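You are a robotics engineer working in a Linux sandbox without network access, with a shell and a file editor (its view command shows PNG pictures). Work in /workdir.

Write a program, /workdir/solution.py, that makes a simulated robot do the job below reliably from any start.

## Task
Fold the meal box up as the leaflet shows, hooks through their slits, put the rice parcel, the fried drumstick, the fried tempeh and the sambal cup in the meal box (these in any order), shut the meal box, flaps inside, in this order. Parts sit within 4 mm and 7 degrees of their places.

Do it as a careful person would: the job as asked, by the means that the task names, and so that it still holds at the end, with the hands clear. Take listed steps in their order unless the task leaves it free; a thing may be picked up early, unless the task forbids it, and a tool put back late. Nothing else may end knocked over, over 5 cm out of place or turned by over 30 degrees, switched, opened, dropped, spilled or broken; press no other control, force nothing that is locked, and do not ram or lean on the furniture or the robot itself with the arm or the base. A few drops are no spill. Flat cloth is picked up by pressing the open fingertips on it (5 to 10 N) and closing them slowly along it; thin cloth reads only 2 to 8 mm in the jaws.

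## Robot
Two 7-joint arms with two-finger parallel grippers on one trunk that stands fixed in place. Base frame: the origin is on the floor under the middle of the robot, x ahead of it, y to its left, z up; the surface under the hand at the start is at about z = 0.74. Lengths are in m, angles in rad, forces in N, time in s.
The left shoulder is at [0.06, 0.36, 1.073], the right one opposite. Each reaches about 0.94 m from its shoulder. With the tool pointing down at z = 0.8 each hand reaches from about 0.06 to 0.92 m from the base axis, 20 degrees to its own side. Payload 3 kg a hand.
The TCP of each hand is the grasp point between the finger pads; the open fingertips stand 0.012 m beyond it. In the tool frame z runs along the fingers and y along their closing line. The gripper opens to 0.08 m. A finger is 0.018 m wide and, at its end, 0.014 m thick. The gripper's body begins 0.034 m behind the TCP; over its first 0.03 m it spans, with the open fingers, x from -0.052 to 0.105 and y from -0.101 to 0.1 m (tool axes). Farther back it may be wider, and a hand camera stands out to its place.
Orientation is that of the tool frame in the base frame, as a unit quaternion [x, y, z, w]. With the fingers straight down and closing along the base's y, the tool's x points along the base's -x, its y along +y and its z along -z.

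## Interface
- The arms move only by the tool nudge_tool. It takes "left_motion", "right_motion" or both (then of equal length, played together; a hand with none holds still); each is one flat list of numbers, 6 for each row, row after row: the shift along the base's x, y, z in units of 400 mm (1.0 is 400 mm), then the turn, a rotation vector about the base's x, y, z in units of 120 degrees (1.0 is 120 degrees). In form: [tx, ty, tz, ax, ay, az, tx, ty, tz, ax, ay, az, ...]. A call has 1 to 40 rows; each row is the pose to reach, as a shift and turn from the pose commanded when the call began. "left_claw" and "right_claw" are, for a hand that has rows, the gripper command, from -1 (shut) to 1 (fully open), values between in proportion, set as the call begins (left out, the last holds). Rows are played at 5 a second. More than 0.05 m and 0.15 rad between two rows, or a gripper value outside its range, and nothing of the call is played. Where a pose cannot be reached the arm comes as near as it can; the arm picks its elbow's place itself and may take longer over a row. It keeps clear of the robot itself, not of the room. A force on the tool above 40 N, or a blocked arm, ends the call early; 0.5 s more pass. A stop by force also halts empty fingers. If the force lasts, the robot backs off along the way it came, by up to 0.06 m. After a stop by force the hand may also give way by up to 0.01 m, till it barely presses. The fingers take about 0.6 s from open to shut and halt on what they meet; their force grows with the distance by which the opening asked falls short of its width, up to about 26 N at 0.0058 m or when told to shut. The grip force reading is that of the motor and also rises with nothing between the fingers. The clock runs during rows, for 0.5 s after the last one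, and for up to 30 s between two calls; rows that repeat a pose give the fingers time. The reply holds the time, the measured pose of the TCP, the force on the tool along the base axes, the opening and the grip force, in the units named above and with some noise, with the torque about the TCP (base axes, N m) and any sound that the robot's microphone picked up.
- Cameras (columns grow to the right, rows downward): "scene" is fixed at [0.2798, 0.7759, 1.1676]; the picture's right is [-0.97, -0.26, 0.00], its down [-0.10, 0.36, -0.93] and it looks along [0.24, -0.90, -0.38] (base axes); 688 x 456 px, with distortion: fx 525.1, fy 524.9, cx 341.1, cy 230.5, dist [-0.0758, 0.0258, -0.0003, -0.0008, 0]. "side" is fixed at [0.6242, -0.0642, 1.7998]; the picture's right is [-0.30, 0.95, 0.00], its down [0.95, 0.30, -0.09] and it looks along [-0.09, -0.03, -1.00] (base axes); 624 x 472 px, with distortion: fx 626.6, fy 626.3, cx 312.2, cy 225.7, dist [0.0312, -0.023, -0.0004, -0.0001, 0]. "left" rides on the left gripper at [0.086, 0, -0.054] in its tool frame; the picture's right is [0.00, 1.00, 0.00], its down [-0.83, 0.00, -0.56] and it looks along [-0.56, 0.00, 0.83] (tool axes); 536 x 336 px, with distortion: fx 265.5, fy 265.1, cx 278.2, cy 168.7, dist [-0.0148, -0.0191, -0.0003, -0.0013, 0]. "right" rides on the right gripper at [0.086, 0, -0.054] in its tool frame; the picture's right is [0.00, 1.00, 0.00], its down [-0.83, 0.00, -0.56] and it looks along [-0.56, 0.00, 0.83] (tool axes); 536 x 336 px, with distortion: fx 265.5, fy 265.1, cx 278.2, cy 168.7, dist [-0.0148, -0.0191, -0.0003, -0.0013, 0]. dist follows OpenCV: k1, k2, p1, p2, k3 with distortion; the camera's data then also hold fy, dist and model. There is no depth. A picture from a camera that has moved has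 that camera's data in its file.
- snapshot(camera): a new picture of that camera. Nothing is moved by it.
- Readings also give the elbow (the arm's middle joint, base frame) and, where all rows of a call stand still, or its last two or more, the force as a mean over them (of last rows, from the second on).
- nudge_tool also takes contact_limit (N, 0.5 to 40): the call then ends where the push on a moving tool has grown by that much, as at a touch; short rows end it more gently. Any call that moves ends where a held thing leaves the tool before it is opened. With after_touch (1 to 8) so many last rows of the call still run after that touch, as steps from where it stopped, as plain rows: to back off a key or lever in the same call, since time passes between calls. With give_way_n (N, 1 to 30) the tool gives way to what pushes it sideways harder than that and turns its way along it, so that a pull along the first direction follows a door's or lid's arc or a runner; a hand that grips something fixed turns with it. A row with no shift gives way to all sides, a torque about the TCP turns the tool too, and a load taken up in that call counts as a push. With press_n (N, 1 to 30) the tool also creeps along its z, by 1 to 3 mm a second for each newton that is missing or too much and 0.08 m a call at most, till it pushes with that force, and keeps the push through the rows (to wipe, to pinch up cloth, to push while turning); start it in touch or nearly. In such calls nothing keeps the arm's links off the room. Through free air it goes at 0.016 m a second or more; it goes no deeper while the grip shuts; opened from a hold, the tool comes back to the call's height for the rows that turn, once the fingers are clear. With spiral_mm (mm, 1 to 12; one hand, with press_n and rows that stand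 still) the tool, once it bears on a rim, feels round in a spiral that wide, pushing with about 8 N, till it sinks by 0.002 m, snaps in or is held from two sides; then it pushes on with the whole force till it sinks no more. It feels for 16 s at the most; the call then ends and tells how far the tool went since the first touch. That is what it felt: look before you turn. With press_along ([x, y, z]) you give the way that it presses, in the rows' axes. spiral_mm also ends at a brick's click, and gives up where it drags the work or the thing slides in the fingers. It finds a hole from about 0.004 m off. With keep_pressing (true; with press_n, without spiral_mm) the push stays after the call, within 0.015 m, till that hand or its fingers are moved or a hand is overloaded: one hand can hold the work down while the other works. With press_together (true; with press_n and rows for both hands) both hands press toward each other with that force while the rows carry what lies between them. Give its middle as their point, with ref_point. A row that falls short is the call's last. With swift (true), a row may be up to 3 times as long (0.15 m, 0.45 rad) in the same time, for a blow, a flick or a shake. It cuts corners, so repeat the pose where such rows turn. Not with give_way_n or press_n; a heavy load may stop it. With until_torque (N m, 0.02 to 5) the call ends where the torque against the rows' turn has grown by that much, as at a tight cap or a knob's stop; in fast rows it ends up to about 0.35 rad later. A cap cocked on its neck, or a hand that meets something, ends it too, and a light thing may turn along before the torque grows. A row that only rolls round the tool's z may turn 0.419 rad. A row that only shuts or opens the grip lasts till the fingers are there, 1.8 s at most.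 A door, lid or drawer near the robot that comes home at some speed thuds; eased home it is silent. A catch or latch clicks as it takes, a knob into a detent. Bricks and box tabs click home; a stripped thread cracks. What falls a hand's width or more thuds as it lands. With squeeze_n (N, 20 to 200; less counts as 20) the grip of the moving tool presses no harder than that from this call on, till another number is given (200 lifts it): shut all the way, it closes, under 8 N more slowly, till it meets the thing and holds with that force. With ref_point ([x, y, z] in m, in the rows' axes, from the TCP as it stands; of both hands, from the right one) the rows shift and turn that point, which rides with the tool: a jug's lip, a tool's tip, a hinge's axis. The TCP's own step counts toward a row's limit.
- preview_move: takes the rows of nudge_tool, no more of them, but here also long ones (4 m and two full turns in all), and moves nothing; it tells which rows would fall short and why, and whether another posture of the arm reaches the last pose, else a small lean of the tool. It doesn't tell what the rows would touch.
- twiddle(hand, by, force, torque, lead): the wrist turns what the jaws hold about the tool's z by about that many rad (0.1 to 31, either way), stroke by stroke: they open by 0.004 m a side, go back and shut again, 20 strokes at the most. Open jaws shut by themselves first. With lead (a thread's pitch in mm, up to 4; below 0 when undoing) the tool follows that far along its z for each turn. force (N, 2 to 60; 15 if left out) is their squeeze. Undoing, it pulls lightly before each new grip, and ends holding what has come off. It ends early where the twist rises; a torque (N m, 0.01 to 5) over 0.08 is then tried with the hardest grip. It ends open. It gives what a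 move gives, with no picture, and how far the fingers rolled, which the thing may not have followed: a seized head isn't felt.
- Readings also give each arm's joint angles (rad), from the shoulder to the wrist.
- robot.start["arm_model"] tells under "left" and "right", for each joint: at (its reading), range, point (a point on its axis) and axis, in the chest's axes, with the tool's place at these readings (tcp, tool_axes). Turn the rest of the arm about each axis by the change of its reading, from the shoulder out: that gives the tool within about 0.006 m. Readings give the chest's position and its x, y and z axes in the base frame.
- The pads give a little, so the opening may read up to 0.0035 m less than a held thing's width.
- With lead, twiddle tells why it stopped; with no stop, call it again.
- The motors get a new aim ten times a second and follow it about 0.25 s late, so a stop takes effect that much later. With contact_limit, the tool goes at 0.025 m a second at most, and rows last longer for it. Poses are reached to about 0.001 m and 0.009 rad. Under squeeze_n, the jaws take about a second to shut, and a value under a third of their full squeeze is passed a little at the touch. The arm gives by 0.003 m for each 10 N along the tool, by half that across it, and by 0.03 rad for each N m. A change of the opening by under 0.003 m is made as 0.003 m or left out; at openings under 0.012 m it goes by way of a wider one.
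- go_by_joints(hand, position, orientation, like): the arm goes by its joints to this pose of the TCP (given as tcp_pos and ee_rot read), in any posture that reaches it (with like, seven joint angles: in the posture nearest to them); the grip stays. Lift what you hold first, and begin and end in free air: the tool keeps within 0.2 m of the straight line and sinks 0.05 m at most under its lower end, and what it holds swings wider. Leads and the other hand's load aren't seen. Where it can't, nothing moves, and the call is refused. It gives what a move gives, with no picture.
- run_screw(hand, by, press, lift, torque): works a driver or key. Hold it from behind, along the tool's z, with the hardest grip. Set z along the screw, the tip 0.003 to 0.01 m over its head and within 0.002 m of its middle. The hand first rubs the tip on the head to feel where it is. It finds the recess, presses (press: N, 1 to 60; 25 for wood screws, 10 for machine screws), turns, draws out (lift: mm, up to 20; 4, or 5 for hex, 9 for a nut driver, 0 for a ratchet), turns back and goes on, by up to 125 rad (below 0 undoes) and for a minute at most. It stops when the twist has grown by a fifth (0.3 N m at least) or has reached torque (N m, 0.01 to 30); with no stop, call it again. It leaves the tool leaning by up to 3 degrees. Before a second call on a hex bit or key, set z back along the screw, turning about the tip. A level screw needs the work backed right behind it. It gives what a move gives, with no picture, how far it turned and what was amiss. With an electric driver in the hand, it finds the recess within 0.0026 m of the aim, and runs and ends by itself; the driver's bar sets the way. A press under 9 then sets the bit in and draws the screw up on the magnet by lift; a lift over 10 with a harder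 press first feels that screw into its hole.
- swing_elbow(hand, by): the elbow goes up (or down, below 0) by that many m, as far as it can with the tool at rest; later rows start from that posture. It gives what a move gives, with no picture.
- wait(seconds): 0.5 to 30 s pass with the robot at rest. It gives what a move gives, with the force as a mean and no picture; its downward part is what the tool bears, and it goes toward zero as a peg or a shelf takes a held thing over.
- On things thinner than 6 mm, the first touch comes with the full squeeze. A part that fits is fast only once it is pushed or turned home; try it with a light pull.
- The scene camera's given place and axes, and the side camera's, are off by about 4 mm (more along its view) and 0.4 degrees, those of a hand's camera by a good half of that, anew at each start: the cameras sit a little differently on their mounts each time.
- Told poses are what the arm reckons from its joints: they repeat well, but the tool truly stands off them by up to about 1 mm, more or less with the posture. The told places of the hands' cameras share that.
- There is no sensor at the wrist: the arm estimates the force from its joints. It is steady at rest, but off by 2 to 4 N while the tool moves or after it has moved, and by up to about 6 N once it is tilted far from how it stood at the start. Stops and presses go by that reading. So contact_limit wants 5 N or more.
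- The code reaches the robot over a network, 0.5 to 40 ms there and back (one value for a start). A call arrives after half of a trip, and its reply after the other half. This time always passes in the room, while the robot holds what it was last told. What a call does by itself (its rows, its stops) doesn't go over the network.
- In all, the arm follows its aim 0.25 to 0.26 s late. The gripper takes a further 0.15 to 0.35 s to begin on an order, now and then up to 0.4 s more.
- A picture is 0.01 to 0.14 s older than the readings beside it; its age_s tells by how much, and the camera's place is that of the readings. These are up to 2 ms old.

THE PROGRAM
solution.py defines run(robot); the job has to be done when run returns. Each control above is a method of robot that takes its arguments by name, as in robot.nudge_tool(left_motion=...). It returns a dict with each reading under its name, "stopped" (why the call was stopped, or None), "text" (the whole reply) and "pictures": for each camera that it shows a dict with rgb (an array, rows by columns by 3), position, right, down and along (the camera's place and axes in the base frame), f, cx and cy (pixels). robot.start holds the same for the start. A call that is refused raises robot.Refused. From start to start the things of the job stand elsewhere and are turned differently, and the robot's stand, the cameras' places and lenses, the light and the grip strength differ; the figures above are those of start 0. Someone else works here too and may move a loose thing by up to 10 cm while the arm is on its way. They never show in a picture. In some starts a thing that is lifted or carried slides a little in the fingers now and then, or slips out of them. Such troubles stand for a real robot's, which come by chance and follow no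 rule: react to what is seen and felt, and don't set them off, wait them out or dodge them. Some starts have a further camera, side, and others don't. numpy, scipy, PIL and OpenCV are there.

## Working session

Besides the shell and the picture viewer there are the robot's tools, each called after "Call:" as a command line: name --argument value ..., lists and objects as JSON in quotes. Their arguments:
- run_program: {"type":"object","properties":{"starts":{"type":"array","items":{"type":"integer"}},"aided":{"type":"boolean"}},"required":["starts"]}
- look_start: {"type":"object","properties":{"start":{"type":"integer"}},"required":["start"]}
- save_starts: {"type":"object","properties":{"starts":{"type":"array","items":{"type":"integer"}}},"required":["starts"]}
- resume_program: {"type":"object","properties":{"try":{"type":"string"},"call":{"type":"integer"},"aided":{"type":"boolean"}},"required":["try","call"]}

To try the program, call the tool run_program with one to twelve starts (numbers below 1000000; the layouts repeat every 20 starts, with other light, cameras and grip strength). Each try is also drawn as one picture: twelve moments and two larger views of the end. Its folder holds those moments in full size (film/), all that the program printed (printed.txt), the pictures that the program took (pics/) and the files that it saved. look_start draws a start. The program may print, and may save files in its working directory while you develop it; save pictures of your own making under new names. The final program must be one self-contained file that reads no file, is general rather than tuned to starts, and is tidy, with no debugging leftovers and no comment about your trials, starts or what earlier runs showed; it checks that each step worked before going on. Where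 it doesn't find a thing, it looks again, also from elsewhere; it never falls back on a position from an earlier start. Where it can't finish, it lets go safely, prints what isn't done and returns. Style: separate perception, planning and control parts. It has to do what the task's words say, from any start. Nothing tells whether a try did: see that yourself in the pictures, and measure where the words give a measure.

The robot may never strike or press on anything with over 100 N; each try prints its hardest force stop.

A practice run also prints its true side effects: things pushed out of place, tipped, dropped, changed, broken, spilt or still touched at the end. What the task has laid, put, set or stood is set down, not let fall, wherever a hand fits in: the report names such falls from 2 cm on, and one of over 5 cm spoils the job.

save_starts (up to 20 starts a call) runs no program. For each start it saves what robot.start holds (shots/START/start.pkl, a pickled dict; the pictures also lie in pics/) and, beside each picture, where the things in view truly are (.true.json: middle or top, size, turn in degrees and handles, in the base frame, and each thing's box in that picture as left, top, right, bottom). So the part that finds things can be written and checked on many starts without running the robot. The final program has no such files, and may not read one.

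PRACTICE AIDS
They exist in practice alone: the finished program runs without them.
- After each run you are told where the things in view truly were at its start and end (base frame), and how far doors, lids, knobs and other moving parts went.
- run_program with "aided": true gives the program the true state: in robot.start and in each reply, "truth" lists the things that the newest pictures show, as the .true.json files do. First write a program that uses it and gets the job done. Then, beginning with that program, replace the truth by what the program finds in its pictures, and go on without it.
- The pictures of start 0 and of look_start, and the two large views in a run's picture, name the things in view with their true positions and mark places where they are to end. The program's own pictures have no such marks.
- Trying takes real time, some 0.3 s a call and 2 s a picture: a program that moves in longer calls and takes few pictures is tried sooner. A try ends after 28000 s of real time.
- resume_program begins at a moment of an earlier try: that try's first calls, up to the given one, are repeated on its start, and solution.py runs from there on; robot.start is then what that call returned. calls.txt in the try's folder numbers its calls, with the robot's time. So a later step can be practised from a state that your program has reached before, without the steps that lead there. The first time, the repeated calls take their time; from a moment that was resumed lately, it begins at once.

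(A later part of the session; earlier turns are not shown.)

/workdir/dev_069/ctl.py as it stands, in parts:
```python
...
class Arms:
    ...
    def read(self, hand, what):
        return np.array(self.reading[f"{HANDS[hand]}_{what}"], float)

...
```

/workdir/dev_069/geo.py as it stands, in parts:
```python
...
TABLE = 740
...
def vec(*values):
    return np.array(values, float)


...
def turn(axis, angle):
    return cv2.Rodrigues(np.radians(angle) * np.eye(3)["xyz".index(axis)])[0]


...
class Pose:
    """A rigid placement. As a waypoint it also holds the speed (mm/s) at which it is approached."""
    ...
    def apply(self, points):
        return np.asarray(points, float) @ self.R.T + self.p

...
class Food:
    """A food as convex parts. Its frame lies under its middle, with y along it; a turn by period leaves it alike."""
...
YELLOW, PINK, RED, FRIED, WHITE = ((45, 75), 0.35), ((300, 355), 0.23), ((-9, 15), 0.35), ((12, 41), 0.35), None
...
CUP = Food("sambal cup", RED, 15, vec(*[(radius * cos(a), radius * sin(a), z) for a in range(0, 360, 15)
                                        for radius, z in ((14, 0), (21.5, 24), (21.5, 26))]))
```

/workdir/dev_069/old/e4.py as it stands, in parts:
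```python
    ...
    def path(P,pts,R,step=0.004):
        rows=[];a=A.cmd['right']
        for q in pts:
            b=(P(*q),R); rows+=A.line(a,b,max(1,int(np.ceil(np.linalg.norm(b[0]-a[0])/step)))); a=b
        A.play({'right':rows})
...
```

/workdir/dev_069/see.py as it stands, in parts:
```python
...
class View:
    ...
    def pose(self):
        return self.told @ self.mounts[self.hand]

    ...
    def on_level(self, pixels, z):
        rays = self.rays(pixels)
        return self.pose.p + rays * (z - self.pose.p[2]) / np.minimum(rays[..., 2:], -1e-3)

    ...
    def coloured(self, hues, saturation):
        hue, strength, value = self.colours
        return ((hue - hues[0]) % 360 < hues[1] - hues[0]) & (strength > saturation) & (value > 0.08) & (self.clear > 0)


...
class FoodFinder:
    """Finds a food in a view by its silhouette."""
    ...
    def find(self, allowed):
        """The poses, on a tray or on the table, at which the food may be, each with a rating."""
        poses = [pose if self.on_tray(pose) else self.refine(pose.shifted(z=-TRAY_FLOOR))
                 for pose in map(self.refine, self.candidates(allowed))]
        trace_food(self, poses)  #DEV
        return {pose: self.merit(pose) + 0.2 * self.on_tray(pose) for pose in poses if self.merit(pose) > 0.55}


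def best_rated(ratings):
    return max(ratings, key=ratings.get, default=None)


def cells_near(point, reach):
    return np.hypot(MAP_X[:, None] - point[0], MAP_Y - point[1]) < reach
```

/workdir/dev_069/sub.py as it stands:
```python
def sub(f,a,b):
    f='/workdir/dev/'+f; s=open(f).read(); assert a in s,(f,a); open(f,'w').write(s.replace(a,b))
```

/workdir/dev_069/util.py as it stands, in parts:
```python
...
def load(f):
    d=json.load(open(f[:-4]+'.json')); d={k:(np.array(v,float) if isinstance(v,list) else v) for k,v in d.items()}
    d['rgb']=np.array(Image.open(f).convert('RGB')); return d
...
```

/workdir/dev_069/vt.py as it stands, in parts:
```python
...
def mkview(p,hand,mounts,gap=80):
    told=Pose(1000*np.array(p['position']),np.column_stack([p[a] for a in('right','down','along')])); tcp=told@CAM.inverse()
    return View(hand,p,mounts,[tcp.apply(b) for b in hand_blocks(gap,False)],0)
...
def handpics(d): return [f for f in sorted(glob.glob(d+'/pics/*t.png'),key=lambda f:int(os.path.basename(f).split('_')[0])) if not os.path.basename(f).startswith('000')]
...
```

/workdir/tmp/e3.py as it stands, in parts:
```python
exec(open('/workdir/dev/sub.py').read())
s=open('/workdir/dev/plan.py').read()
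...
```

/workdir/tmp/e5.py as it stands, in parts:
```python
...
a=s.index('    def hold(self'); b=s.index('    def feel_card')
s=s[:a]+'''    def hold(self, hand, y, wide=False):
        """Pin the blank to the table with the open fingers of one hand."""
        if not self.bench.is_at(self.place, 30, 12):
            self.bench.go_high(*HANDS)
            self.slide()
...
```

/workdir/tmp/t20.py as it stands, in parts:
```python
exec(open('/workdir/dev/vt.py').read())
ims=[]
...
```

View /workdir/runs/070_start261/film.png

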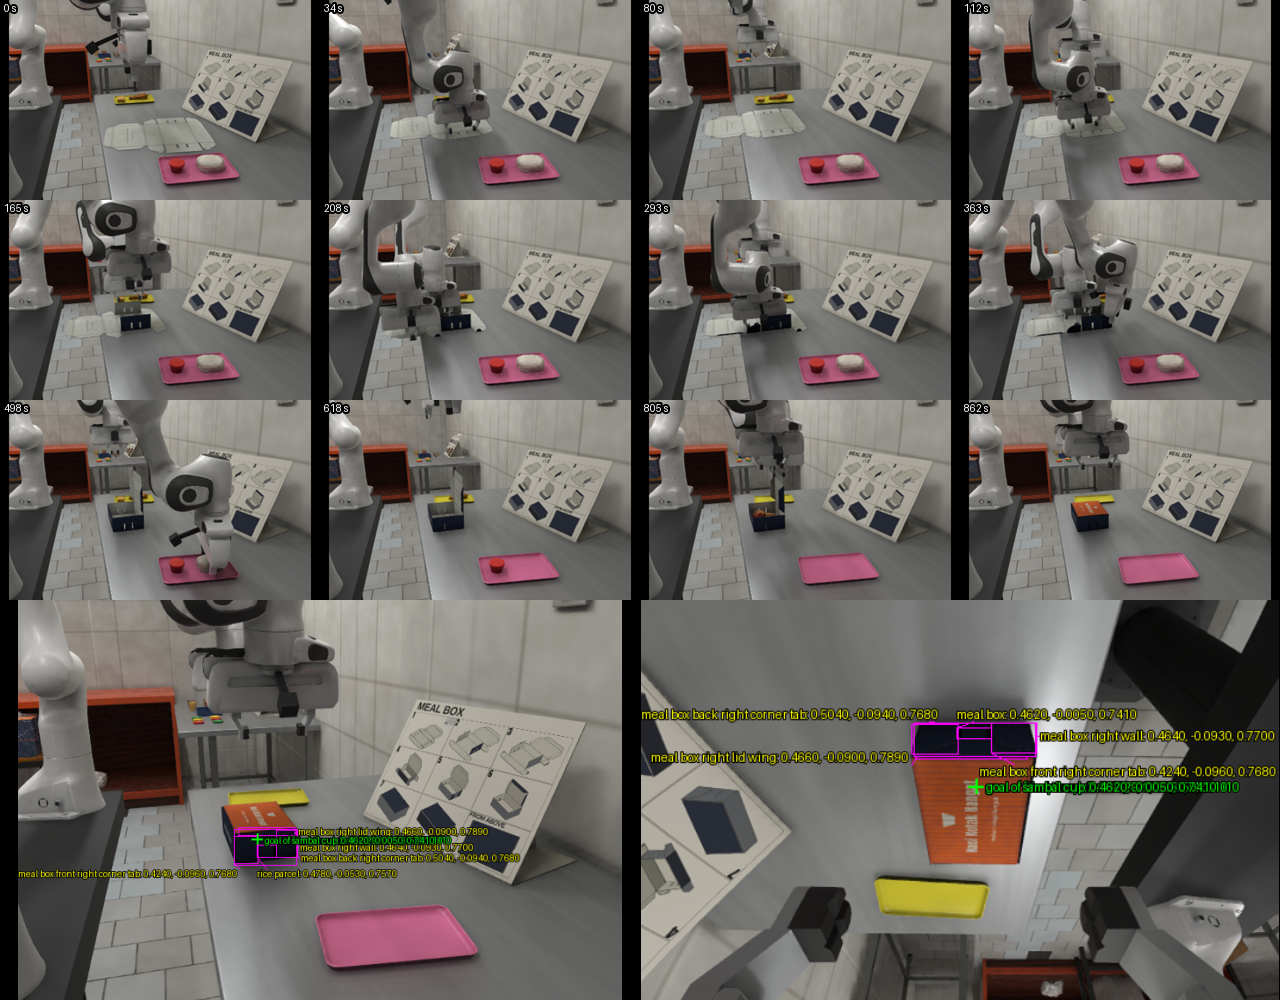

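```bash
cd /workdir && grep -n "class Crease" -A42 dev/plan.py; for d in runs/069*; do echo -n "$(basename $d | cut -c10-) "; grep '^caught\|^== \|SETB' $d/log.txt | awk '/^==/{t=$2} /^caught/{printf "%s:%s/%s ",t,$3,$5} /SETB/{printf "STOP "}'; echo; done; grep -h "^prised.*B[LR]T\|^loose" runs/069*/log.txt | sed 's/|[^t]*t0//' | paste - - | cut -c1-150 | awk '{$2="";print}' | sed 's/loose.*\] //' | head -24
```

```text
159:class Crease:
160-    """Finger poses for folding a panel whose parent lies flat, at one place along its crease."""
161-
162-    def __init__(self, name, place, lean=0, camera=-1):
163-        panel = PANELS[name]
164-        self.frame, self.length, self.lean, self.camera = panel.crease, panel.length, lean, camera
165-        self.along = place * np.sum(panel.crease.R[:, 1])
166-
167-    def edge(self, out, up, lean=None):
168-        """The leading edge so far out from the crease and so far above the table."""
169-        lean = self.lean if lean is None else lean
170-        return self.frame @ pushing((out, self.along, up - CARD / 2), 180, lean, self.camera)
171-
172-    def on_face(self, radius, angle, rise=0, lean=None):
173-        """The leading edge on the outer face of the panel folded to angle."""
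174-        half = CARD / 2
175-        return self.edge(radius * cos(angle) + half * sin(angle),
176-                         radius * sin(angle) - half * cos(angle) + half + rise, lean)
177-
178-    def sweep(self, last):
179-        """The way of a finger that gets under a loosened panel and raises it to the last angle."""
180-        low = 4 + 2 * FINGER_HALF_WIDTH * sin(max(-self.lean, 0))
181-        arc = [self.edge(self.length * cos(a) + 1, max(self.length * sin(a) - 11, low)) for a in steps(14, last, 11)]
182-        return [pose.at(100) for pose in [self.edge(self.length + 5, low)] + arc]
183-
184-
185-def wing_crease(table, frame, side):
186-    """A wing's crease, at a place that is well beyond the table's edge."""
187-    return Crease(("wing", side), np.clip(frame.apply((125 * side, 0, 0))[0] - table.edge + 28, 160, 195), 15)
188-
189-
190-def corner_pose(side, angle, slack, deeper=0):
191-    """One open finger behind the front wall and the other on its tab, folded to angle."""
192-    gap, radius, height = 60, 27, 34
193-    along, normal = vec(side * cos(angle), sin(angle)), vec(side * sin(angle), -cos(angle))
194-    on_tab = vec(side * 90.3, -58) + radius * along + (CARD / 2 - deeper) * normal
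195-    wall_y = -58 - CARD / 2 - slack
196-    on_wall = vec(on_tab[0] - side * np.sqrt(gap ** 2 - (on_tab[1] - wall_y) ** 2), wall_y)
197-    return pushing((*(on_tab + on_wall) / 2, height), heading(on_tab - on_wall) + 90 * side, -10, 1)
198-
199-
200-def tipping_pose(hand, angle):
201-    """The grip on a side wall with the box rolled about the crease of its back wall."""
221 3:0.2/0.2 4:0.7/0.7 5:0.6/0.6 6:0.6/0.6 6:0.6/0.0 8:0.6/0.6 9:0.1/0.1 9:0.1/-0.5 10:0.0/0.0 10:0.0/0.0 10:0.0/-0.6 12:0.0/0.0 13:-0.1/-0.1 13:-0.1/-0.9 13:-0.1/-1.7 
225 3:0.5/0.5 4:0.4/0.4 5:0.7/0.7 6:0.4/0.4 8:0.4/0.4 9:0.5/0.5 10:0.5/0.5 12:0.5/0.5 13:0.5/0.5 13:0.5/-0.2 
226 3:1.2/1.2 4:0.4/0.4 5:0.2/0.2 6:0.3/0.3 8:0.3/0.3 9:1.1/1.1 10:1.1/1.1 STOP 12:1.1/1.1 13:1.6/1.6 13:1.6/0.8 
229 3:0.7/0.7 4:0.6/0.6 5:0.3/0.3 6:0.4/0.4 8:0.4/0.4 9:0.6/0.6 10:0.5/0.5 12:0.5/0.5 13:1.0/1.0 13:1.0/0.2 13:1.0/-0.4 
230 3:0.7/0.7 4:0.5/0.5 5:0.5/0.5 6:0.5/0.5 8:0.5/0.5 9:0.3/0.3 9:0.5/0.5 10:0.4/0.4 12:0.4/0.4 13:0.5/0.5 13:0.5/-0.3 
231 STOP STOP 3:0.6/0.6 4:0.6/0.6 5:0.8/0.8 6:0.5/0.5 STOP 8:0.5/0.5 9:0.6/0.6 10:0.6/0.6 12:0.6/0.6 13:0.8/0.8 13:0.8/-0.0 
234 3:0.9/0.9 4:0.5/0.5 5:0.4/0.4 6:0.5/0.5 8:0.5/0.5 9:0.8/0.8 9:0.8/0.1 10:0.8/0.8 12:0.8/0.8 13:0.8/0.8 13:0.8/-0.0 
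235 3:0.5/0.5 4:1.1/1.1 4:1.1/0.6 5:1.0/1.0 5:1.0/0.4 6:0.8/0.8 6:0.8/0.3 8:0.8/0.8 9:0.2/0.2 9:0.2/-0.6 10:0.3/0.3 10:0.3/0.3 12:0.3/0.3 13:0.3/0.3 13:0.3/0.3 13:0.3/-0.5 
236 3:0.2/0.2 4:0.8/0.8 5:0.7/0.7 6:0.7/0.7 6:0.9/0.9 8:0.9/0.9 9:0.0/0.0 10:0.2/0.2 12:0.2/0.2 13:-0.1/-0.1 13:-0.1/-0.9 13:-0.1/-1.4 
237 3:0.6/0.6 4:0.7/0.7 5:0.4/0.4 6:0.7/0.7 8:0.7/0.7 9:0.5/0.5 10:0.5/0.5 12:0.5/0.5 13:0.5/0.5 13:0.5/-0.3 
238 3:0.8/0.8 4:1.0/1.0 5:0.5/0.5 6:0.6/0.6 8:0.6/0.6 9:0.7/0.7 9:0.7/-0.1 10:0.4/0.4 12:0.4/0.4 12:0.4/-0.2 13:0.7/0.7 13:0.7/-0.1 
255 3:1.0/1.0 4:0.6/0.6 5:0.6/0.6 6:0.4/0.4 8:0.4/0.4 9:0.9/0.9 10:1.0/1.0 10:0.9/0.9 12:0.9/0.9 13:1.4/1.4 13:1.4/0.6 13:1.4/0.6 13:1.4/-0.1 
prised  r[-1.6 0.4 1.7] F[-6. 3. 7.] BLH=106.3 BLT=50 BLH=92.3 BLT=20.7
prised  l[0.5 0.3 0.2] F[ 0. 1. -1.] BRH=93 BRT=52.6 BRT=22.4
prised  r[-0.8 -0.2 1.9] F[-6. 3. 5.] BLH=93 BLT=52.8 BLT=22.4
prised  l[ 1.1 -0.7 2.3] F[7. 1. 6.] BRH=92.7 BRT=51.4 BRT=21.7
prised  r[-0.1 -0.3 0.2] F[-2. -1. 2.] BLH=91.1 BLT=54 BLT=23
prised  l[0.2 0.7 0.1] F[3. 0. 1.] BRH=92.7 BRT=53.6 BRT=22.7
prised  r[-1.8 -0.2 1.5] F[-8. 3. 6.] BLH=93 BLT=51 BLT=21.3
prised  l[1.3 0.1 1.7] F[3. 1. 5.] BRH=92.6 BRT=51.5 BRT=21.5
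prised  r[ 0.1 0.1 -0.1] F[-3. -1. -1.] BLH=92.2 BLT=54.3 BLT=23.3
prised  l[1.7 0. 1.3] F[6. 0. 7.] BRH=92.8 BRT=50.5 BRT=20.9
prised  r[-1.4 0.3 1.5] F[-6. -1. 7.] BLH=92.8 BLT=51.3 BLT=21.2
prised  l[1.3 0.2 2. ] F[8. 2. 4.] BRH=101.9 BRT=50.7 BRH=92.9 BRT=21
prised  r[ 0.1 0.1 -0.8] F[-3. -1. 1.] BLH=92.8 BLT=55.5 BLT=24.2
prised  l[ 1.3 -0.6 1.9] F[7. 4. 6.] BRH=92.9 BRT=51.4 BRT=21.7
prised  r[-1.6 0.2 1.8] F[-5. 2. 6.] BLH=94.8 BLT=50.6 BLH=92.8 BLT=21.3
prised  l[ 0.4 0.1 -0.1] F[ 0. -0. -1.] BRH=92.5 BRT=53.9 BRT=25.2
prised  r[-0.9 0.2 1.9] F[-6. 2. 7.] BLH=92.9 BLT=52 BLT=21.6
prised  l[ 0.4 -0.5 2.4] F[5. 1. 5.] BRH=92.5 BRT=54.1 BRT=23
prised  r[-0.6 -0.4 0.1] F[-1. 0. 1.] BLH=92.9 BLT=54 BLT=23.3
prised  l[0.7 0.1 2.2] F[5. 3. 5.] BRH=92.9 BRT=53.1 BRT=22.3
prised  r[-1.4 0.1 1.9] F[-7. 4. 9.] BLH=92.7 BLT=50.6 BLT=21
prised  l[-0.1 0.8 0.3] F[ 2. -1. -0.] BRH=92.9 BRT=54.1 BRT=23
prised  r[-0.6 -0.4 -0.7] F[ 0. -1. 0.] BLH=93.3 BLT=53.1 BLT=22.7
prised  l[-0.1 0.1 0.5] F[ 3. 0. -2.] BRH=92.6 BRT=53.8 BRT=22.9
```

```bash
cd /workdir && ls runs/070_start261 runs/070_start261/pics | tail -75 | grep png | tr '\n' ' '; grep -n -i "stop\|left the" runs/070_start261/calls.txt | head; sed -n 1,3p runs/070_start261/calls.txt | cut -c1-200
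```

```text
414_left.png 415_right.png 421_left.png 424_left.png 430_right.png 438_left.png 439_right.png 446_left.png 447_right.png 452_left.png 453_right.png 459_right.png 462_right.png 469_right.png 470_left.png 475_left.png 476_right.png 482_right.png 485_right.png 491_left.png 498_right.png 499_left.png 503_left.png 504_right.png 519_left.png 520_right.png 523_left.png 524_right.png 538_left.png 539_right.png 542_left.png 543_right.png 555_left.png 556_right.png 562_left.png 563_right.png 578_left.png 579_right.png 1 1.0 s wait
2 3.2 s nudge_tool
3 4.3 s go_by_joints
```

```bash
cd /workdir && python3 - <<'EOF'
from PIL import Image
d='runs/070_start261/pics/'
ims=[Image.open(d+n).convert('RGB') for n in('475_left.png','491_left.png','498_right.png','499_left.png')]
W=Image.new('RGB',(1608,1008))
for i,m in enumerate(ims): W.paste(m.resize((804,504),Image.BICUBIC),(804*(i%2),504*(i//2)))
W.save('tmp/a.png')
EOF
sed -n 435,455p runs/070_start261/calls.txt | tr '\n' ';'
```

```text
435 725.9 s snapshot;436 727.6 s nudge_tool;437 728.6 s wait;438 728.6 s snapshot;439 729.9 s nudge_tool;440 731.6 s nudge_tool;441 732.7 s nudge_tool;442 736.0 s nudge_tool;443 737.0 s wait;444 737.0 s snapshot;445 738.6 s nudge_tool;446 741.9 s nudge_tool;447 743.0 s nudge_tool;448 744.3 s nudge_tool;449 746.6 s nudge_tool;450 747.7 s wait;451 747.7 s snapshot;452 747.7 s snapshot;453 754.4 s nudge_tool;454 755.5 s go_by_joints;455 756.6 s wait;
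```

View /workdir/tmp/a.png

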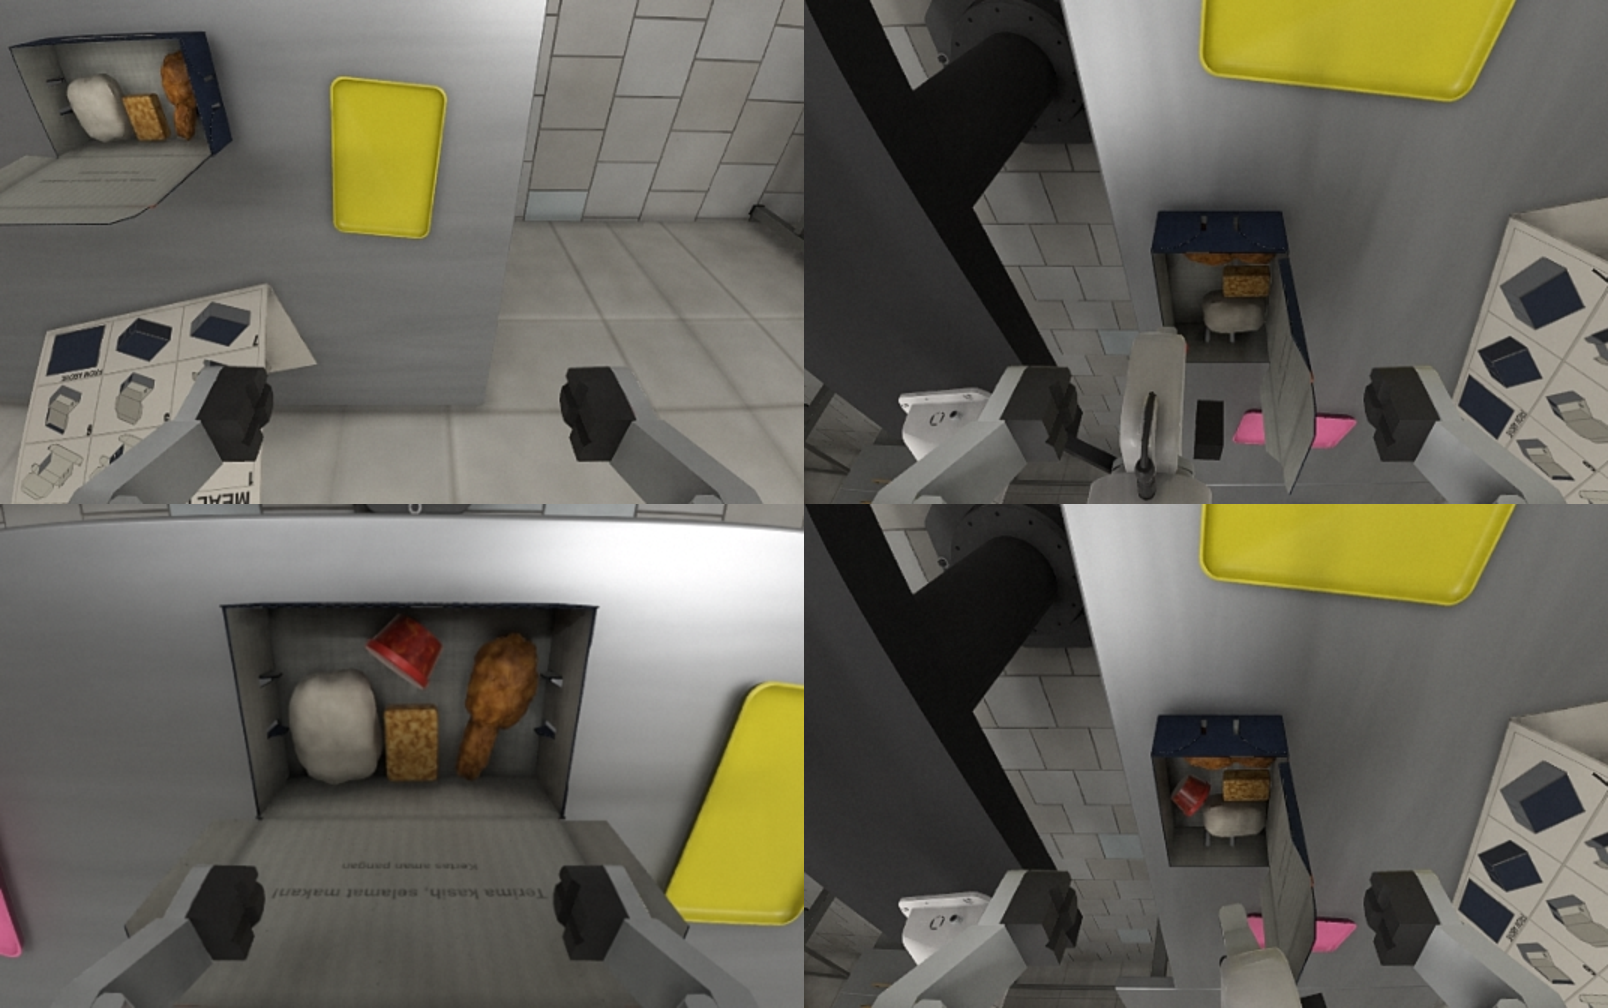

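```bash
cd /workdir && sed -n 1,22p runs/069_start231/log.txt | cut -c1-220; sed -n 1,26p runs/069_start231/joints.txt | sed 's/\] \[/|/g' | awk -F'|' '{split($1,a," "); print a[1], $3, "|", $4}'; sed -n 140,158p dev/plan.py; grep -n "class Packing" -B32 -A95 dev/plan.py; sed -n 140,180p dev/geo.py
```

```text
== 0 find the blank and the table's edge 1.0
LOOK2 6.6 lr [ 544.  -186.3] -41.4 a0.80 err[-2.5  1.3] -0.2 
edge [(318, 0.62), (338, 1.0), (340, 1.0)]
goal 340 [ 460. -125.  740.]
== 1 slide the blank to the table's edge 6.6
LOOK3 13.7 r [ 541.7 -189.2] -41.1 a0.84 err[-2.3 -2.3] 0.2 
   !! stopped in row 32 (right hand): the force on the tool passed its limit at 40 N (the readings are from after the stop); the commanded pose is now the m
SETBACK a move was stopped in row 32 (right hand): the force on the tool passed its limit at 40 N (the readings are from after the stop); the commanded pose is now the measured one
LOOK5 43.7 lr [ 430.4 -198.9] -31.6 a0.88 err[-1.7 -2.1] -0.2 
== 1 slide the blank to the table's edge 43.7
LOOK6 50.5 r [ 429.8 -198.7] -31.2 a0.84 err[-2.4 -2.2] 0.1 
LOOK8 89.2 lr [ 458.1 -140. ] 65.2 a0.86 err[-1.7  1.3] -0.0 
== 1 slide the blank to the table's edge 89.2
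LOOK9 92.6 r [ 462.  -140.3] 65.3 a0.81 err[-0.4 -2.4] 0.1 
   !! stopped in row 19 (right hand): the force on the tool passed its limit at 40 N (the readings are from after the stop); the commanded pose is now the m
SETBACK a move was stopped in row 19 (right hand): the force on the tool passed its limit at 40 N (the readings are from after the stop); the commanded pose is now the measured one
LOOK11 111.4 lr [ 459.4 -134.1] 77.7 a0.88 err[-1.6  2.3] -0.2 
== 1 slide the blank to the table's edge 111.4
LOOK12 119.0 r [ 463.4 -134.4] 77.9 a0.75 err[-1.1 -1.6] -0.0 
LOOK14 129.1 lr [ 455.4 -125.5] 89.4 a0.87 err[-1.5  2.6] -0.1 
== 2 calibrate the cameras 129.1
LOOK18 148.8 llll [ 458.4 -123.7] 89.6 a0.81 err[ 0.3 -0.4] 0.0 
3.6 -0.072, -0.876, 0.175, 2.576, 0.134, 1.436, 0.021 | -0.129, -0.332, 1.3381]
4.9 -0.072, -0.876, 0.175, 2.576, 0.134, 1.436, 0.021 | -0.129, -0.332, 1.3381]
5.6 -0.072, -0.876, 0.175, 2.576, 0.134, 1.436, 0.021 | -0.129, -0.332, 1.3381]
12.7 -0.194, 0.326, 0.379, 2.142, -0.18, 0.707, 1.025 | 0.237, -0.3641, 1.348]
16.5 -0.094, 0.651, 0.248, 2.093, -0.358, 0.436, 1.15 | 0.316, -0.3641, 1.2761]
25.0 -0.045, 0.511, 0.208, 2.381, -0.389, 0.274, 1.232 | 0.2859, -0.3531, 1.3092]
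31.8 -0.103, 0.492, 0.251, 2.433, -0.475, 0.258, 1.126 | 0.2811, -0.3621, 1.314]
32.5 -0.103, 0.492, 0.251, 2.433, -0.476, 0.258, 1.126 | 0.2811, -0.3621, 1.314]
34.8 -0.279, -0.162, 0.51, 2.429, 0.106, 0.857, 0.698 | 0.09, -0.3268, 1.3959]
35.8 -0.279, -0.161, 0.508, 2.428, 0.105, 0.859, 0.7 | 0.0909, -0.3269, 1.3958]
37.6 0.159, -0.866, 0.01, 2.583, 0.003, 1.421, 0.166 | -0.1251, -0.3891, 1.341]
38.6 0.161, -0.859, 0.009, 2.578, 0.009, 1.424, 0.164 | -0.1229, -0.3891, 1.3419]
39.6 0.161, -0.86, 0.007, 2.578, 0.007, 1.424, 0.162 | -0.1229, -0.3891, 1.3419]
41.0 -0.239, -0.904, 0.29, 2.569, 0.23, 1.459, -0.084 | -0.128, -0.29, 1.3311]
41.9 -0.377, -0.941, 0.382, 2.564, 0.309, 1.489, -0.171 | -0.1242, -0.2539, 1.3212]
42.7 -0.375, -0.941, 0.38, 2.564, 0.307, 1.489, -0.171 | -0.1242, -0.2539, 1.3212]
49.5 -0.815, 0.133, 1.025, 2.496, -0.201, 0.586, 0.927 | 0.1691, -0.3732, 1.381]
53.3 -0.405, 0.567, 0.506, 2.388, -0.838, 0.358, 1.379 | 0.2881, -0.4138, 1.3011]
61.8 -0.394, 0.67, 0.625, 2.271, -0.935, 0.469, 0.866 | 0.308, -0.411, 1.279]
70.3 -0.298, 0.777, 0.712, 2.145, -0.984, 0.581, 0.55 | 0.3301, -0.387, 1.2539]
77.5 -0.246, 0.841, 0.794, 2.121, -1.066, 0.649, 0.141 | 0.34, -0.3699, 1.2411]
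81.0 -2.08, 1.1, 2.562, 2.545, -0.51, 1.606, 0.749 | -0.023, -0.6001, 1.278]
86.8 0.161, -0.859, 0.005, 2.578, 0.009, 1.424, 0.164 | -0.1228, -0.389, 1.3421]
88.2 -0.234, -0.902, 0.286, 2.569, 0.227, 1.459, -0.079 | -0.1281, -0.2909, 1.3311]
91.5 0.031, -0.18, 0.339, 2.789, 0.113, 0.531, -0.873 | 0.079, -0.3319, 1.398]
95.4 0.171, 0.37, 0.077, 2.705, -0.401, 0.075, -0.494 | 0.2468, -0.321, 1.338]
    path = (path + [goal])[:15]

    def merit(choice):
        hand, press = choice
        strains = []
        for pose in (place @ press for place in path):
            x, camera_x = pose.p[0], pose.apply((107, 0, 0))[0]
            if strain(hand, pose) > 1 or x < table.edge + 60 or camera_x > max(table.edge + 350, x + 50):
                break
            strains.append(strain(hand, pose))
        return len(strains) - max(strains, default=0)

    # Pressed on a side wall the blank follows a turn well; pressed on its floor, it does little more than shift.
    choices = [(hand, Pose((102 * side, 0, TIP - 3), hand_axes(azimuth)))
               for hand in HANDS for side in HANDS for azimuth in (0, 180) if box.angles["side", side] < 8]
    best = max(choices or [(hand, holding_pose(hand, 56)) for hand in HANDS], key=merit)
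    return *best, path[:int(np.ceil(merit(best)))]


206-def tipped_tab_pose(hand, deeper):
207-    """One of the open fingers on a back tab while the box lies on its back wall."""
208-    return pushing((hand * (91 - deeper), 35, 30), outward(-hand), -22)
209-
210-
211-def upright_tab_pose(hand, end, deeper):
212-    """One of the fingers, 20 mm open, on a tab of the upright box, with the hand clear of the wing."""
213-    return pushing((hand * (91 - deeper), 19 * end, 42), outward(-hand), -31)
214-
215-
216-def side_grip_pose(side, y):
217-    """The jaws on a side wall of the upright box."""
218-    return Pose((88 * side, y, 59), hand_axes(-90))
219-
220-
221-def food_grip(food):
222-    """The hand in the food's frame, with the fingertips high enough to clear a tray's rim."""
223-    return Pose((0, GRIPS[food], 11 + TIP), hand_axes(-90))
224-
225-
226-def plan_grip(hand, food, pose):
227-    """Of the ways to grip a food that lies at pose, the easiest on the wrist; skewed where none is in its range."""
228-    grips = [pose @ flat_pose(0, 0, 0, yaw) @ food_grip(food) for yaw in range(0, 360, food.period)]
229-    grip = min(grips, key=lambda each: abs(wrist_turn(hand, each) - 30 * hand))
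230-    wrist = wrist_turn(hand, grip)
231-    return Pose(grip.p, turn("z", np.clip(wrist, -155, 155) - wrist) @ grip.R)
232-
233-
234-def footprint(food, pose):
235-    return [cv2.convexHull(np.float32(pose.apply(part)[:, :2]))[:, 0] for part in food.parts]
236-
237-
238:class Packing:
239-    """The room that the walls, the hooks and the other foods leave for one food in the box."""
240-
241-    def __init__(self, food, packed):
242-        free = np.zeros((200, 200), np.uint8)
243-        free[43:158, 13:188] = 1
244-        hooks = [rectangle(79 * side, 88 * side, 13 * end, 19 * end) for side in HANDS for end in ENDS]
245-        others = [part for other, pose in packed.items() if other is not food for part in footprint(other, pose)]
246-        for outline in hooks + others:
247-            cv2.fillConvexPoly(free, np.round(vec(*outline) + 100).astype(np.int32), 0)
248-        self.food, self.room = food, ndimage.distance_transform_edt(free) - ndimage.distance_transform_edt(1 - free)
249-
250-    def gaps(self, points):
251-        return read_at(self.room, points[:, :2] + 100)
252-
253-    def spot(self, held):
254-        """The hand's pose for setting down the food, held at this pose in the tool frame."""
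255-        jaw, usual = self.food.width / 2 + 2.5, vec(*SPOTS[self.food], 0)
256-        low = np.vstack([held.apply(np.insert(part, 2, 0, axis=1)) for part in footprint(self.food, Pose())]
257-                        + [block((-9, 0, 9), (-jaw - 15, -jaw, jaw, jaw + 15), (0,))])
258-        knuckles = block((-10.5, 10.5), (-jaw - 26, jaw + 26), (0,))
259-        body = block((-20,), (-100, 100), (0,)) + block((-52.5,), (-16, 16), (0,))
260-
261-        def hand_at(x, y, swing):
262-            return Pose((x, y, 14 + TIP), hand_axes(swing - 90))
263-
264-        def merit(choice):
265-            pose = hand_at(*choice)
266-            jam = max(np.max(np.abs(pose.apply(knuckles)[:, :2]) - (86, 56)), pose.apply(body)[:, 1].max() - 57, 0)
267-            return min(self.gaps(pose.apply(low)).min(), 5) - 10 * jam - np.abs(choice - usual) @ (0.05, 0.05, 0.02)
268-
269-        best = max((vec(x, y, swing) for x in range(-40, 41, 4) for y in range(-40, 5, 4)
270-                    for swing in range(-24, 25, 8)), key=merit)
271-        return hand_at(*max((best + step - (3, 3, 3) for step in np.ndindex(7, 7, 7)), key=merit))
272-
273-    def shove(self, pose, azimuth):
274-        """Where the shut fingers come down, meet the food and stop in pushing it as far as there is room; or None."""
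275-        way = vec(cos(azimuth), sin(azimuth))
276-        outline = np.vstack(footprint(self.food, pose))
277-        middle = pose.apply((0, GRIPS[self.food], 0))[:2]
278-        # Only the middle half of its breadth needs a free way; the rest may brush past its neighbours.
279-        core = (outline + middle + np.outer((outline - middle) @ way, way)) / 2
280-        distance = next(d for d in range(200) if self.gaps(core + (d + 1) * way).min() < min(d - 4, 4))
281-        touch = middle + way * (np.min((outline - middle) @ way) - np.abs(way) @ (12, FINGER_HALF_WIDTH))
282-        poses = [Pose((*np.clip(touch + d * way, (-59, -44), (59, 4)), 15 + TIP), hand_axes(-90))
283-                 for d in (-6, 0, distance)]
284-        fingers = poses[0].apply(block((-9, 9), (-14, 14), (0,)))
285-        fits = self.gaps(fingers).min() > 1 and (touch - poses[0].p[:2]) @ way > 3
286-        return poses if fits and distance > 4 and np.linalg.norm(poses[1].p[:2] - touch) < 8 else None
287-
288-
289-def lid_point(angle, x, along, inward):
290-    """A point given from the lid's crease, with the lid so far forward of upright."""
291-    return vec(x, 59 - along * sin(angle) - inward * cos(angle), 58.75 + along * cos(angle) - inward * sin(angle))
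292-
293-
294-def tuck_edge(lid, tuck):
295-    return lid_point(lid, 0, 114.5 + 28 * cos(tuck), 28 * sin(tuck))
296-
297-
298-def tuck_grip_pose(side, lid, tuck):
299-    """The jaws on the tuck flap, just above its crease."""
300-    grip = Pose((20 * side, 0, TIP + 5), hand_axes(outward(side)))
301-    return Pose(lid_point(lid, 0, 114.5, 0), turn("x", lid + tuck)) @ grip
302-
303-
304-def wing_pose(side, overlap, depth):
305-    """The front one of the fingers, 16 mm apart, so far inside the edge of the upright lid and ahead of it."""
306-    axes = hand_axes(outward(side), 40)
307-    return Pose(lid_point(0, (86.5 - overlap) * side, 80, depth) + axes @ (FINGER_HALF_WIDTH, -8 * side, -TIP), axes)
308-
309-
310-def lid_push_pose(side, lid):
311-    """The shut fingers on the outside of the lid."""
312-    return Pose(lid_point(lid, 0, 106, -CARD / 2) + (0, 14, TIP), hand_axes(outward(side)))
313-
314-
315-def backing_pose(side, clear):
316-    """The open fingers behind the back wall."""
317-    return pushing((25 * side, 58 + clear, 46), -90, -32)
318-
319-
320-def tucking_pose(side, gap, lid, y, z, height=0):
321-    """The fingers so far apart: the front one's pad at (y, z), so high above its tip, and the rear one on the lid."""
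322-    under_lid = (vec(0, y, z) - lid_point(lid, 0, 0, -CARD / 2)) @ (0, -cos(lid), -sin(lid))
323-    roll = turn("x", lid - 90 + np.degrees(np.arcsin(under_lid / np.hypot(gap, height))) + heading((gap, height)))
324-    return Pose((26 * side, y, z), roll) @ pushing((0, gap / 2, -height), outward(side), 8, 1)
325-
326-
327-def plan_tuck(tuck):
328-    """Stages for tucking_pose that fold the flap in along the arc of its edge, which would jam if it had to slide."""
329-    edges = [tuck_edge(62, angle) + (0, 2, 0) for angle in steps(min(tuck, 60) - 10, 106, 10)]
330-    return [(62, y, z, 10) for _, y, z in [edges[0] + (0, -14, 7)] + edges]

def panel_poses(angles):
    """For each panel, the motion from its place in the flat blank to its place at these fold angles."""
    poses = {"floor": Pose()}
    for name, panel in PANELS.items():
        if panel.parent:
            poses[name] = poses[panel.parent] @ panel.fold(angles.get(name, 0))
    return poses


def lump(y, z, half_sizes, squareness=2):
    """Points on a rounded body about (0, y, z)."""
    around, up = np.meshgrid(np.arange(0, 360, 15), np.arange(-75, 90, 15))
    rays = np.stack([cos(up) * cos(around), cos(up) * sin(around), sin(up)], axis=-1).reshape(-1, 3)
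    return rays / np.linalg.norm(rays, squareness, axis=1, keepdims=True) * half_sizes + (0, y, z)


class Food:
    """A food as convex parts. Its frame lies under its middle, with y along it; a turn by period leaves it alike."""

    def __init__(self, name, colour, period, *parts):
        self.name, self.colour, self.period, self.parts = name, colour, period, parts
        self.width, self.length, self.height = np.ptp(np.vstack(parts), axis=0)


# A colour is a range of hues and the least saturation.
YELLOW, PINK, RED, FRIED, WHITE = ((45, 75), 0.35), ((300, 355), 0.23), ((-9, 15), 0.35), ((12, 41), 0.35), None
RICE = Food("rice parcel", WHITE, 180, lump(0, 16, (27.5, 36.5, 14.5), 3.3))
DRUMSTICK = Food("fried drumstick", FRIED, 360, lump(-21, 15, (21, 31, 14.5)), lump(25, 9, (10.5, 26, 9), 2.5))
TEMPEH = Food("fried tempeh", FRIED, 180, lump(0, 9, (17, 25, 9), 10))
CUP = Food("sambal cup", RED, 15, vec(*[(radius * cos(a), radius * sin(a), z) for a in range(0, 360, 15)
                                        for radius, z in ((14, 0), (21.5, 24), (21.5, 26))]))
```

```bash
cd /workdir && python3 - <<'EOF'
exec(open('dev/sub.py').read())
sub('geo.py','''                                        for radius, z in ((14, 0), (21.5, 24), (21.5, 26))]))
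''','''                                        for radius, z in ((14, 0), (21.5, 24), (21.5, 26))]))
TOPPLED_CUP = Food(CUP.name, RED, 360, Pose((0, -13.2, 13.4), turn("x", -72.6)).apply(*CUP.parts))
''')
sub('see.py','''def cells_near(point, reach):''','''def find_toppled_cup(view, allowed):
    """The cup's pose if it clearly lies on its side, else None."""
    standing, lying = (FoodFinder(view, shape).find(allowed) for shape in (CUP, TOPPLED_CUP))
    return best_rated({None: max(standing.values(), default=0) + 0.03} | lying)


def cells_near(point, reach):''')
EOF
cat > tmp/t21.py <<'EOF'
exec(open('/workdir/dev/vt.py').read())
from multiprocessing import Pool
def one(f):
    hand=1 if 'left' in f else -1
    v=mkview(load(f),hand,{1:Pose(),-1:Pose()})
    red=v.coloured(*RED); lab,n=ndimage.label(red)
    if not n: return
    big=np.bincount(lab.ravel())[1:].max()
    if big<1200: return
    ys,xs=np.nonzero(lab==np.bincount(lab.ravel())[1:].argmax()+1)
    p=v.on_level(vec(xs.mean(),ys.mean()),TABLE+18)
    s,l=(FoodFinder(v,k).find(cells_near(p,30)) for k in(CUP,TOPPLED_CUP))
    return f,round(v.pose.p[2]-TABLE),round(max(s.values(),default=0),2),round(max(l.values(),default=0),2),best_rated(l) and (best_rated(l).p,round(best_rated(l).yaw))
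fs=[]
for d in sorted(glob.glob('runs/070*')+glob.glob('runs/069*')+glob.glob('runs/068*')):
    P=handpics(d); fs+=P[-24:-13]
with Pool(8) as p: R=[r for r in p.map(one,fs) if r]
import collections
G=collections.defaultdict(list)
for r in R: G[round(r[1],-1)].append(r)
for k in sorted(G):
    d=np.array([(r[2],r[3]-r[2]) for r in G[k]]); print(k,len(d),'standing min/med',d[:,0].min(),np.median(d[:,0]),'diff',[round(x,2) for x in np.sort(d[:,1])[[0,len(d)//2]].tolist()+np.sort(d[:,1])[-3:].tolist()])
for r in R:
    if r[3]>r[2]: print(r)
EOF
time python3 tmp/t21.py
```

```text
140 36 standing min/med 0.89 1.1 diff [-0.21, -0.12, -0.02, -0.01, 0.13]
230 36 standing min/med 0.82 1.16 diff [-0.33, -0.26, -0.19, -0.13, 0.29]
260 35 standing min/med 0.6 0.87 diff [-0.3, -0.27, -0.21, -0.21, 0.26]
300 71 standing min/med 0 0.0 diff [0, 0, 0, 0, 0]
380 2 standing min/med 0 0.0 diff [0, 0, 0, 0]
('runs/070_start261/pics/482_right.png', 232, np.float64(0.82), np.float64(1.11), (array([ 537.2, -375.3,  744. ]), -110))
('runs/070_start261/pics/485_right.png', 142, np.float64(0.89), np.float64(1.02), (array([ 537.2, -374.8,  744. ]), -112))
('runs/070_start261/pics/498_right.png', 257, np.float64(0.6), np.float64(0.86), (array([413.8,  -6.6, 740. ]), -128))
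real	2m4.428s
user	3m56.870s
sys	0m3.795s
```

```bash
cd /workdir && ls runs/070_start261/pics/*right.png | xargs -n1 basename | tr '\n' ' '; ls runs/070_start261/film; python3 - <<'EOF'
from PIL import Image,ImageDraw
import glob,os
d='runs/070_start261/pics/'
fs=[f for f in sorted(glob.glob(d+'*right.png')) if 340<=int(os.path.basename(f)[:3])<=485]
W=Image.new('RGB',(6*340,213*((len(fs)+5)//6)))
for i,f in enumerate(fs):
    m=Image.open(f).convert('RGB').resize((340,213)); ImageDraw.Draw(m).text((2,2),os.path.basename(f),fill='yellow'); W.paste(m,(340*(i%6),213*(i//6)))
W.save('tmp/a.png')
EOF
```

```text
000_right.png 008_right.png 012_right.png 024_right.png 028_right.png 035_right.png 055_right.png 059_right.png 063_right.png 066_right.png 096_right.png 109_right.png 117_right.png 127_right.png 138_right.png 143_right.png 150_right.png 162_right.png 237_right.png 243_right.png 251_right.png 270_right.png 274_right.png 283_right.png 292_right.png 300_right.png 316_right.png 322_right.png 327_right.png 330_right.png 344_right.png 353_right.png 361_right.png 367_right.png 383_right.png 391_right.png 400_right.png 408_right.png 415_right.png 430_right.png 439_right.png 447_right.png 453_right.png 459_right.png 462_right.png 469_right.png 476_right.png 482_right.png 485_right.png 498_right.png 504_right.png 520_right.png 524_right.png 539_right.png 543_right.png 556_right.png 563_right.png 579_right.png 00_0s.png
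01_34s.png
02_80s.png
03_112s.png
04_165s.png
05_208s.png
06_293s.png
07_363s.png
08_498s.png
09_618s.png
10_805s.png
11_862s.png
```

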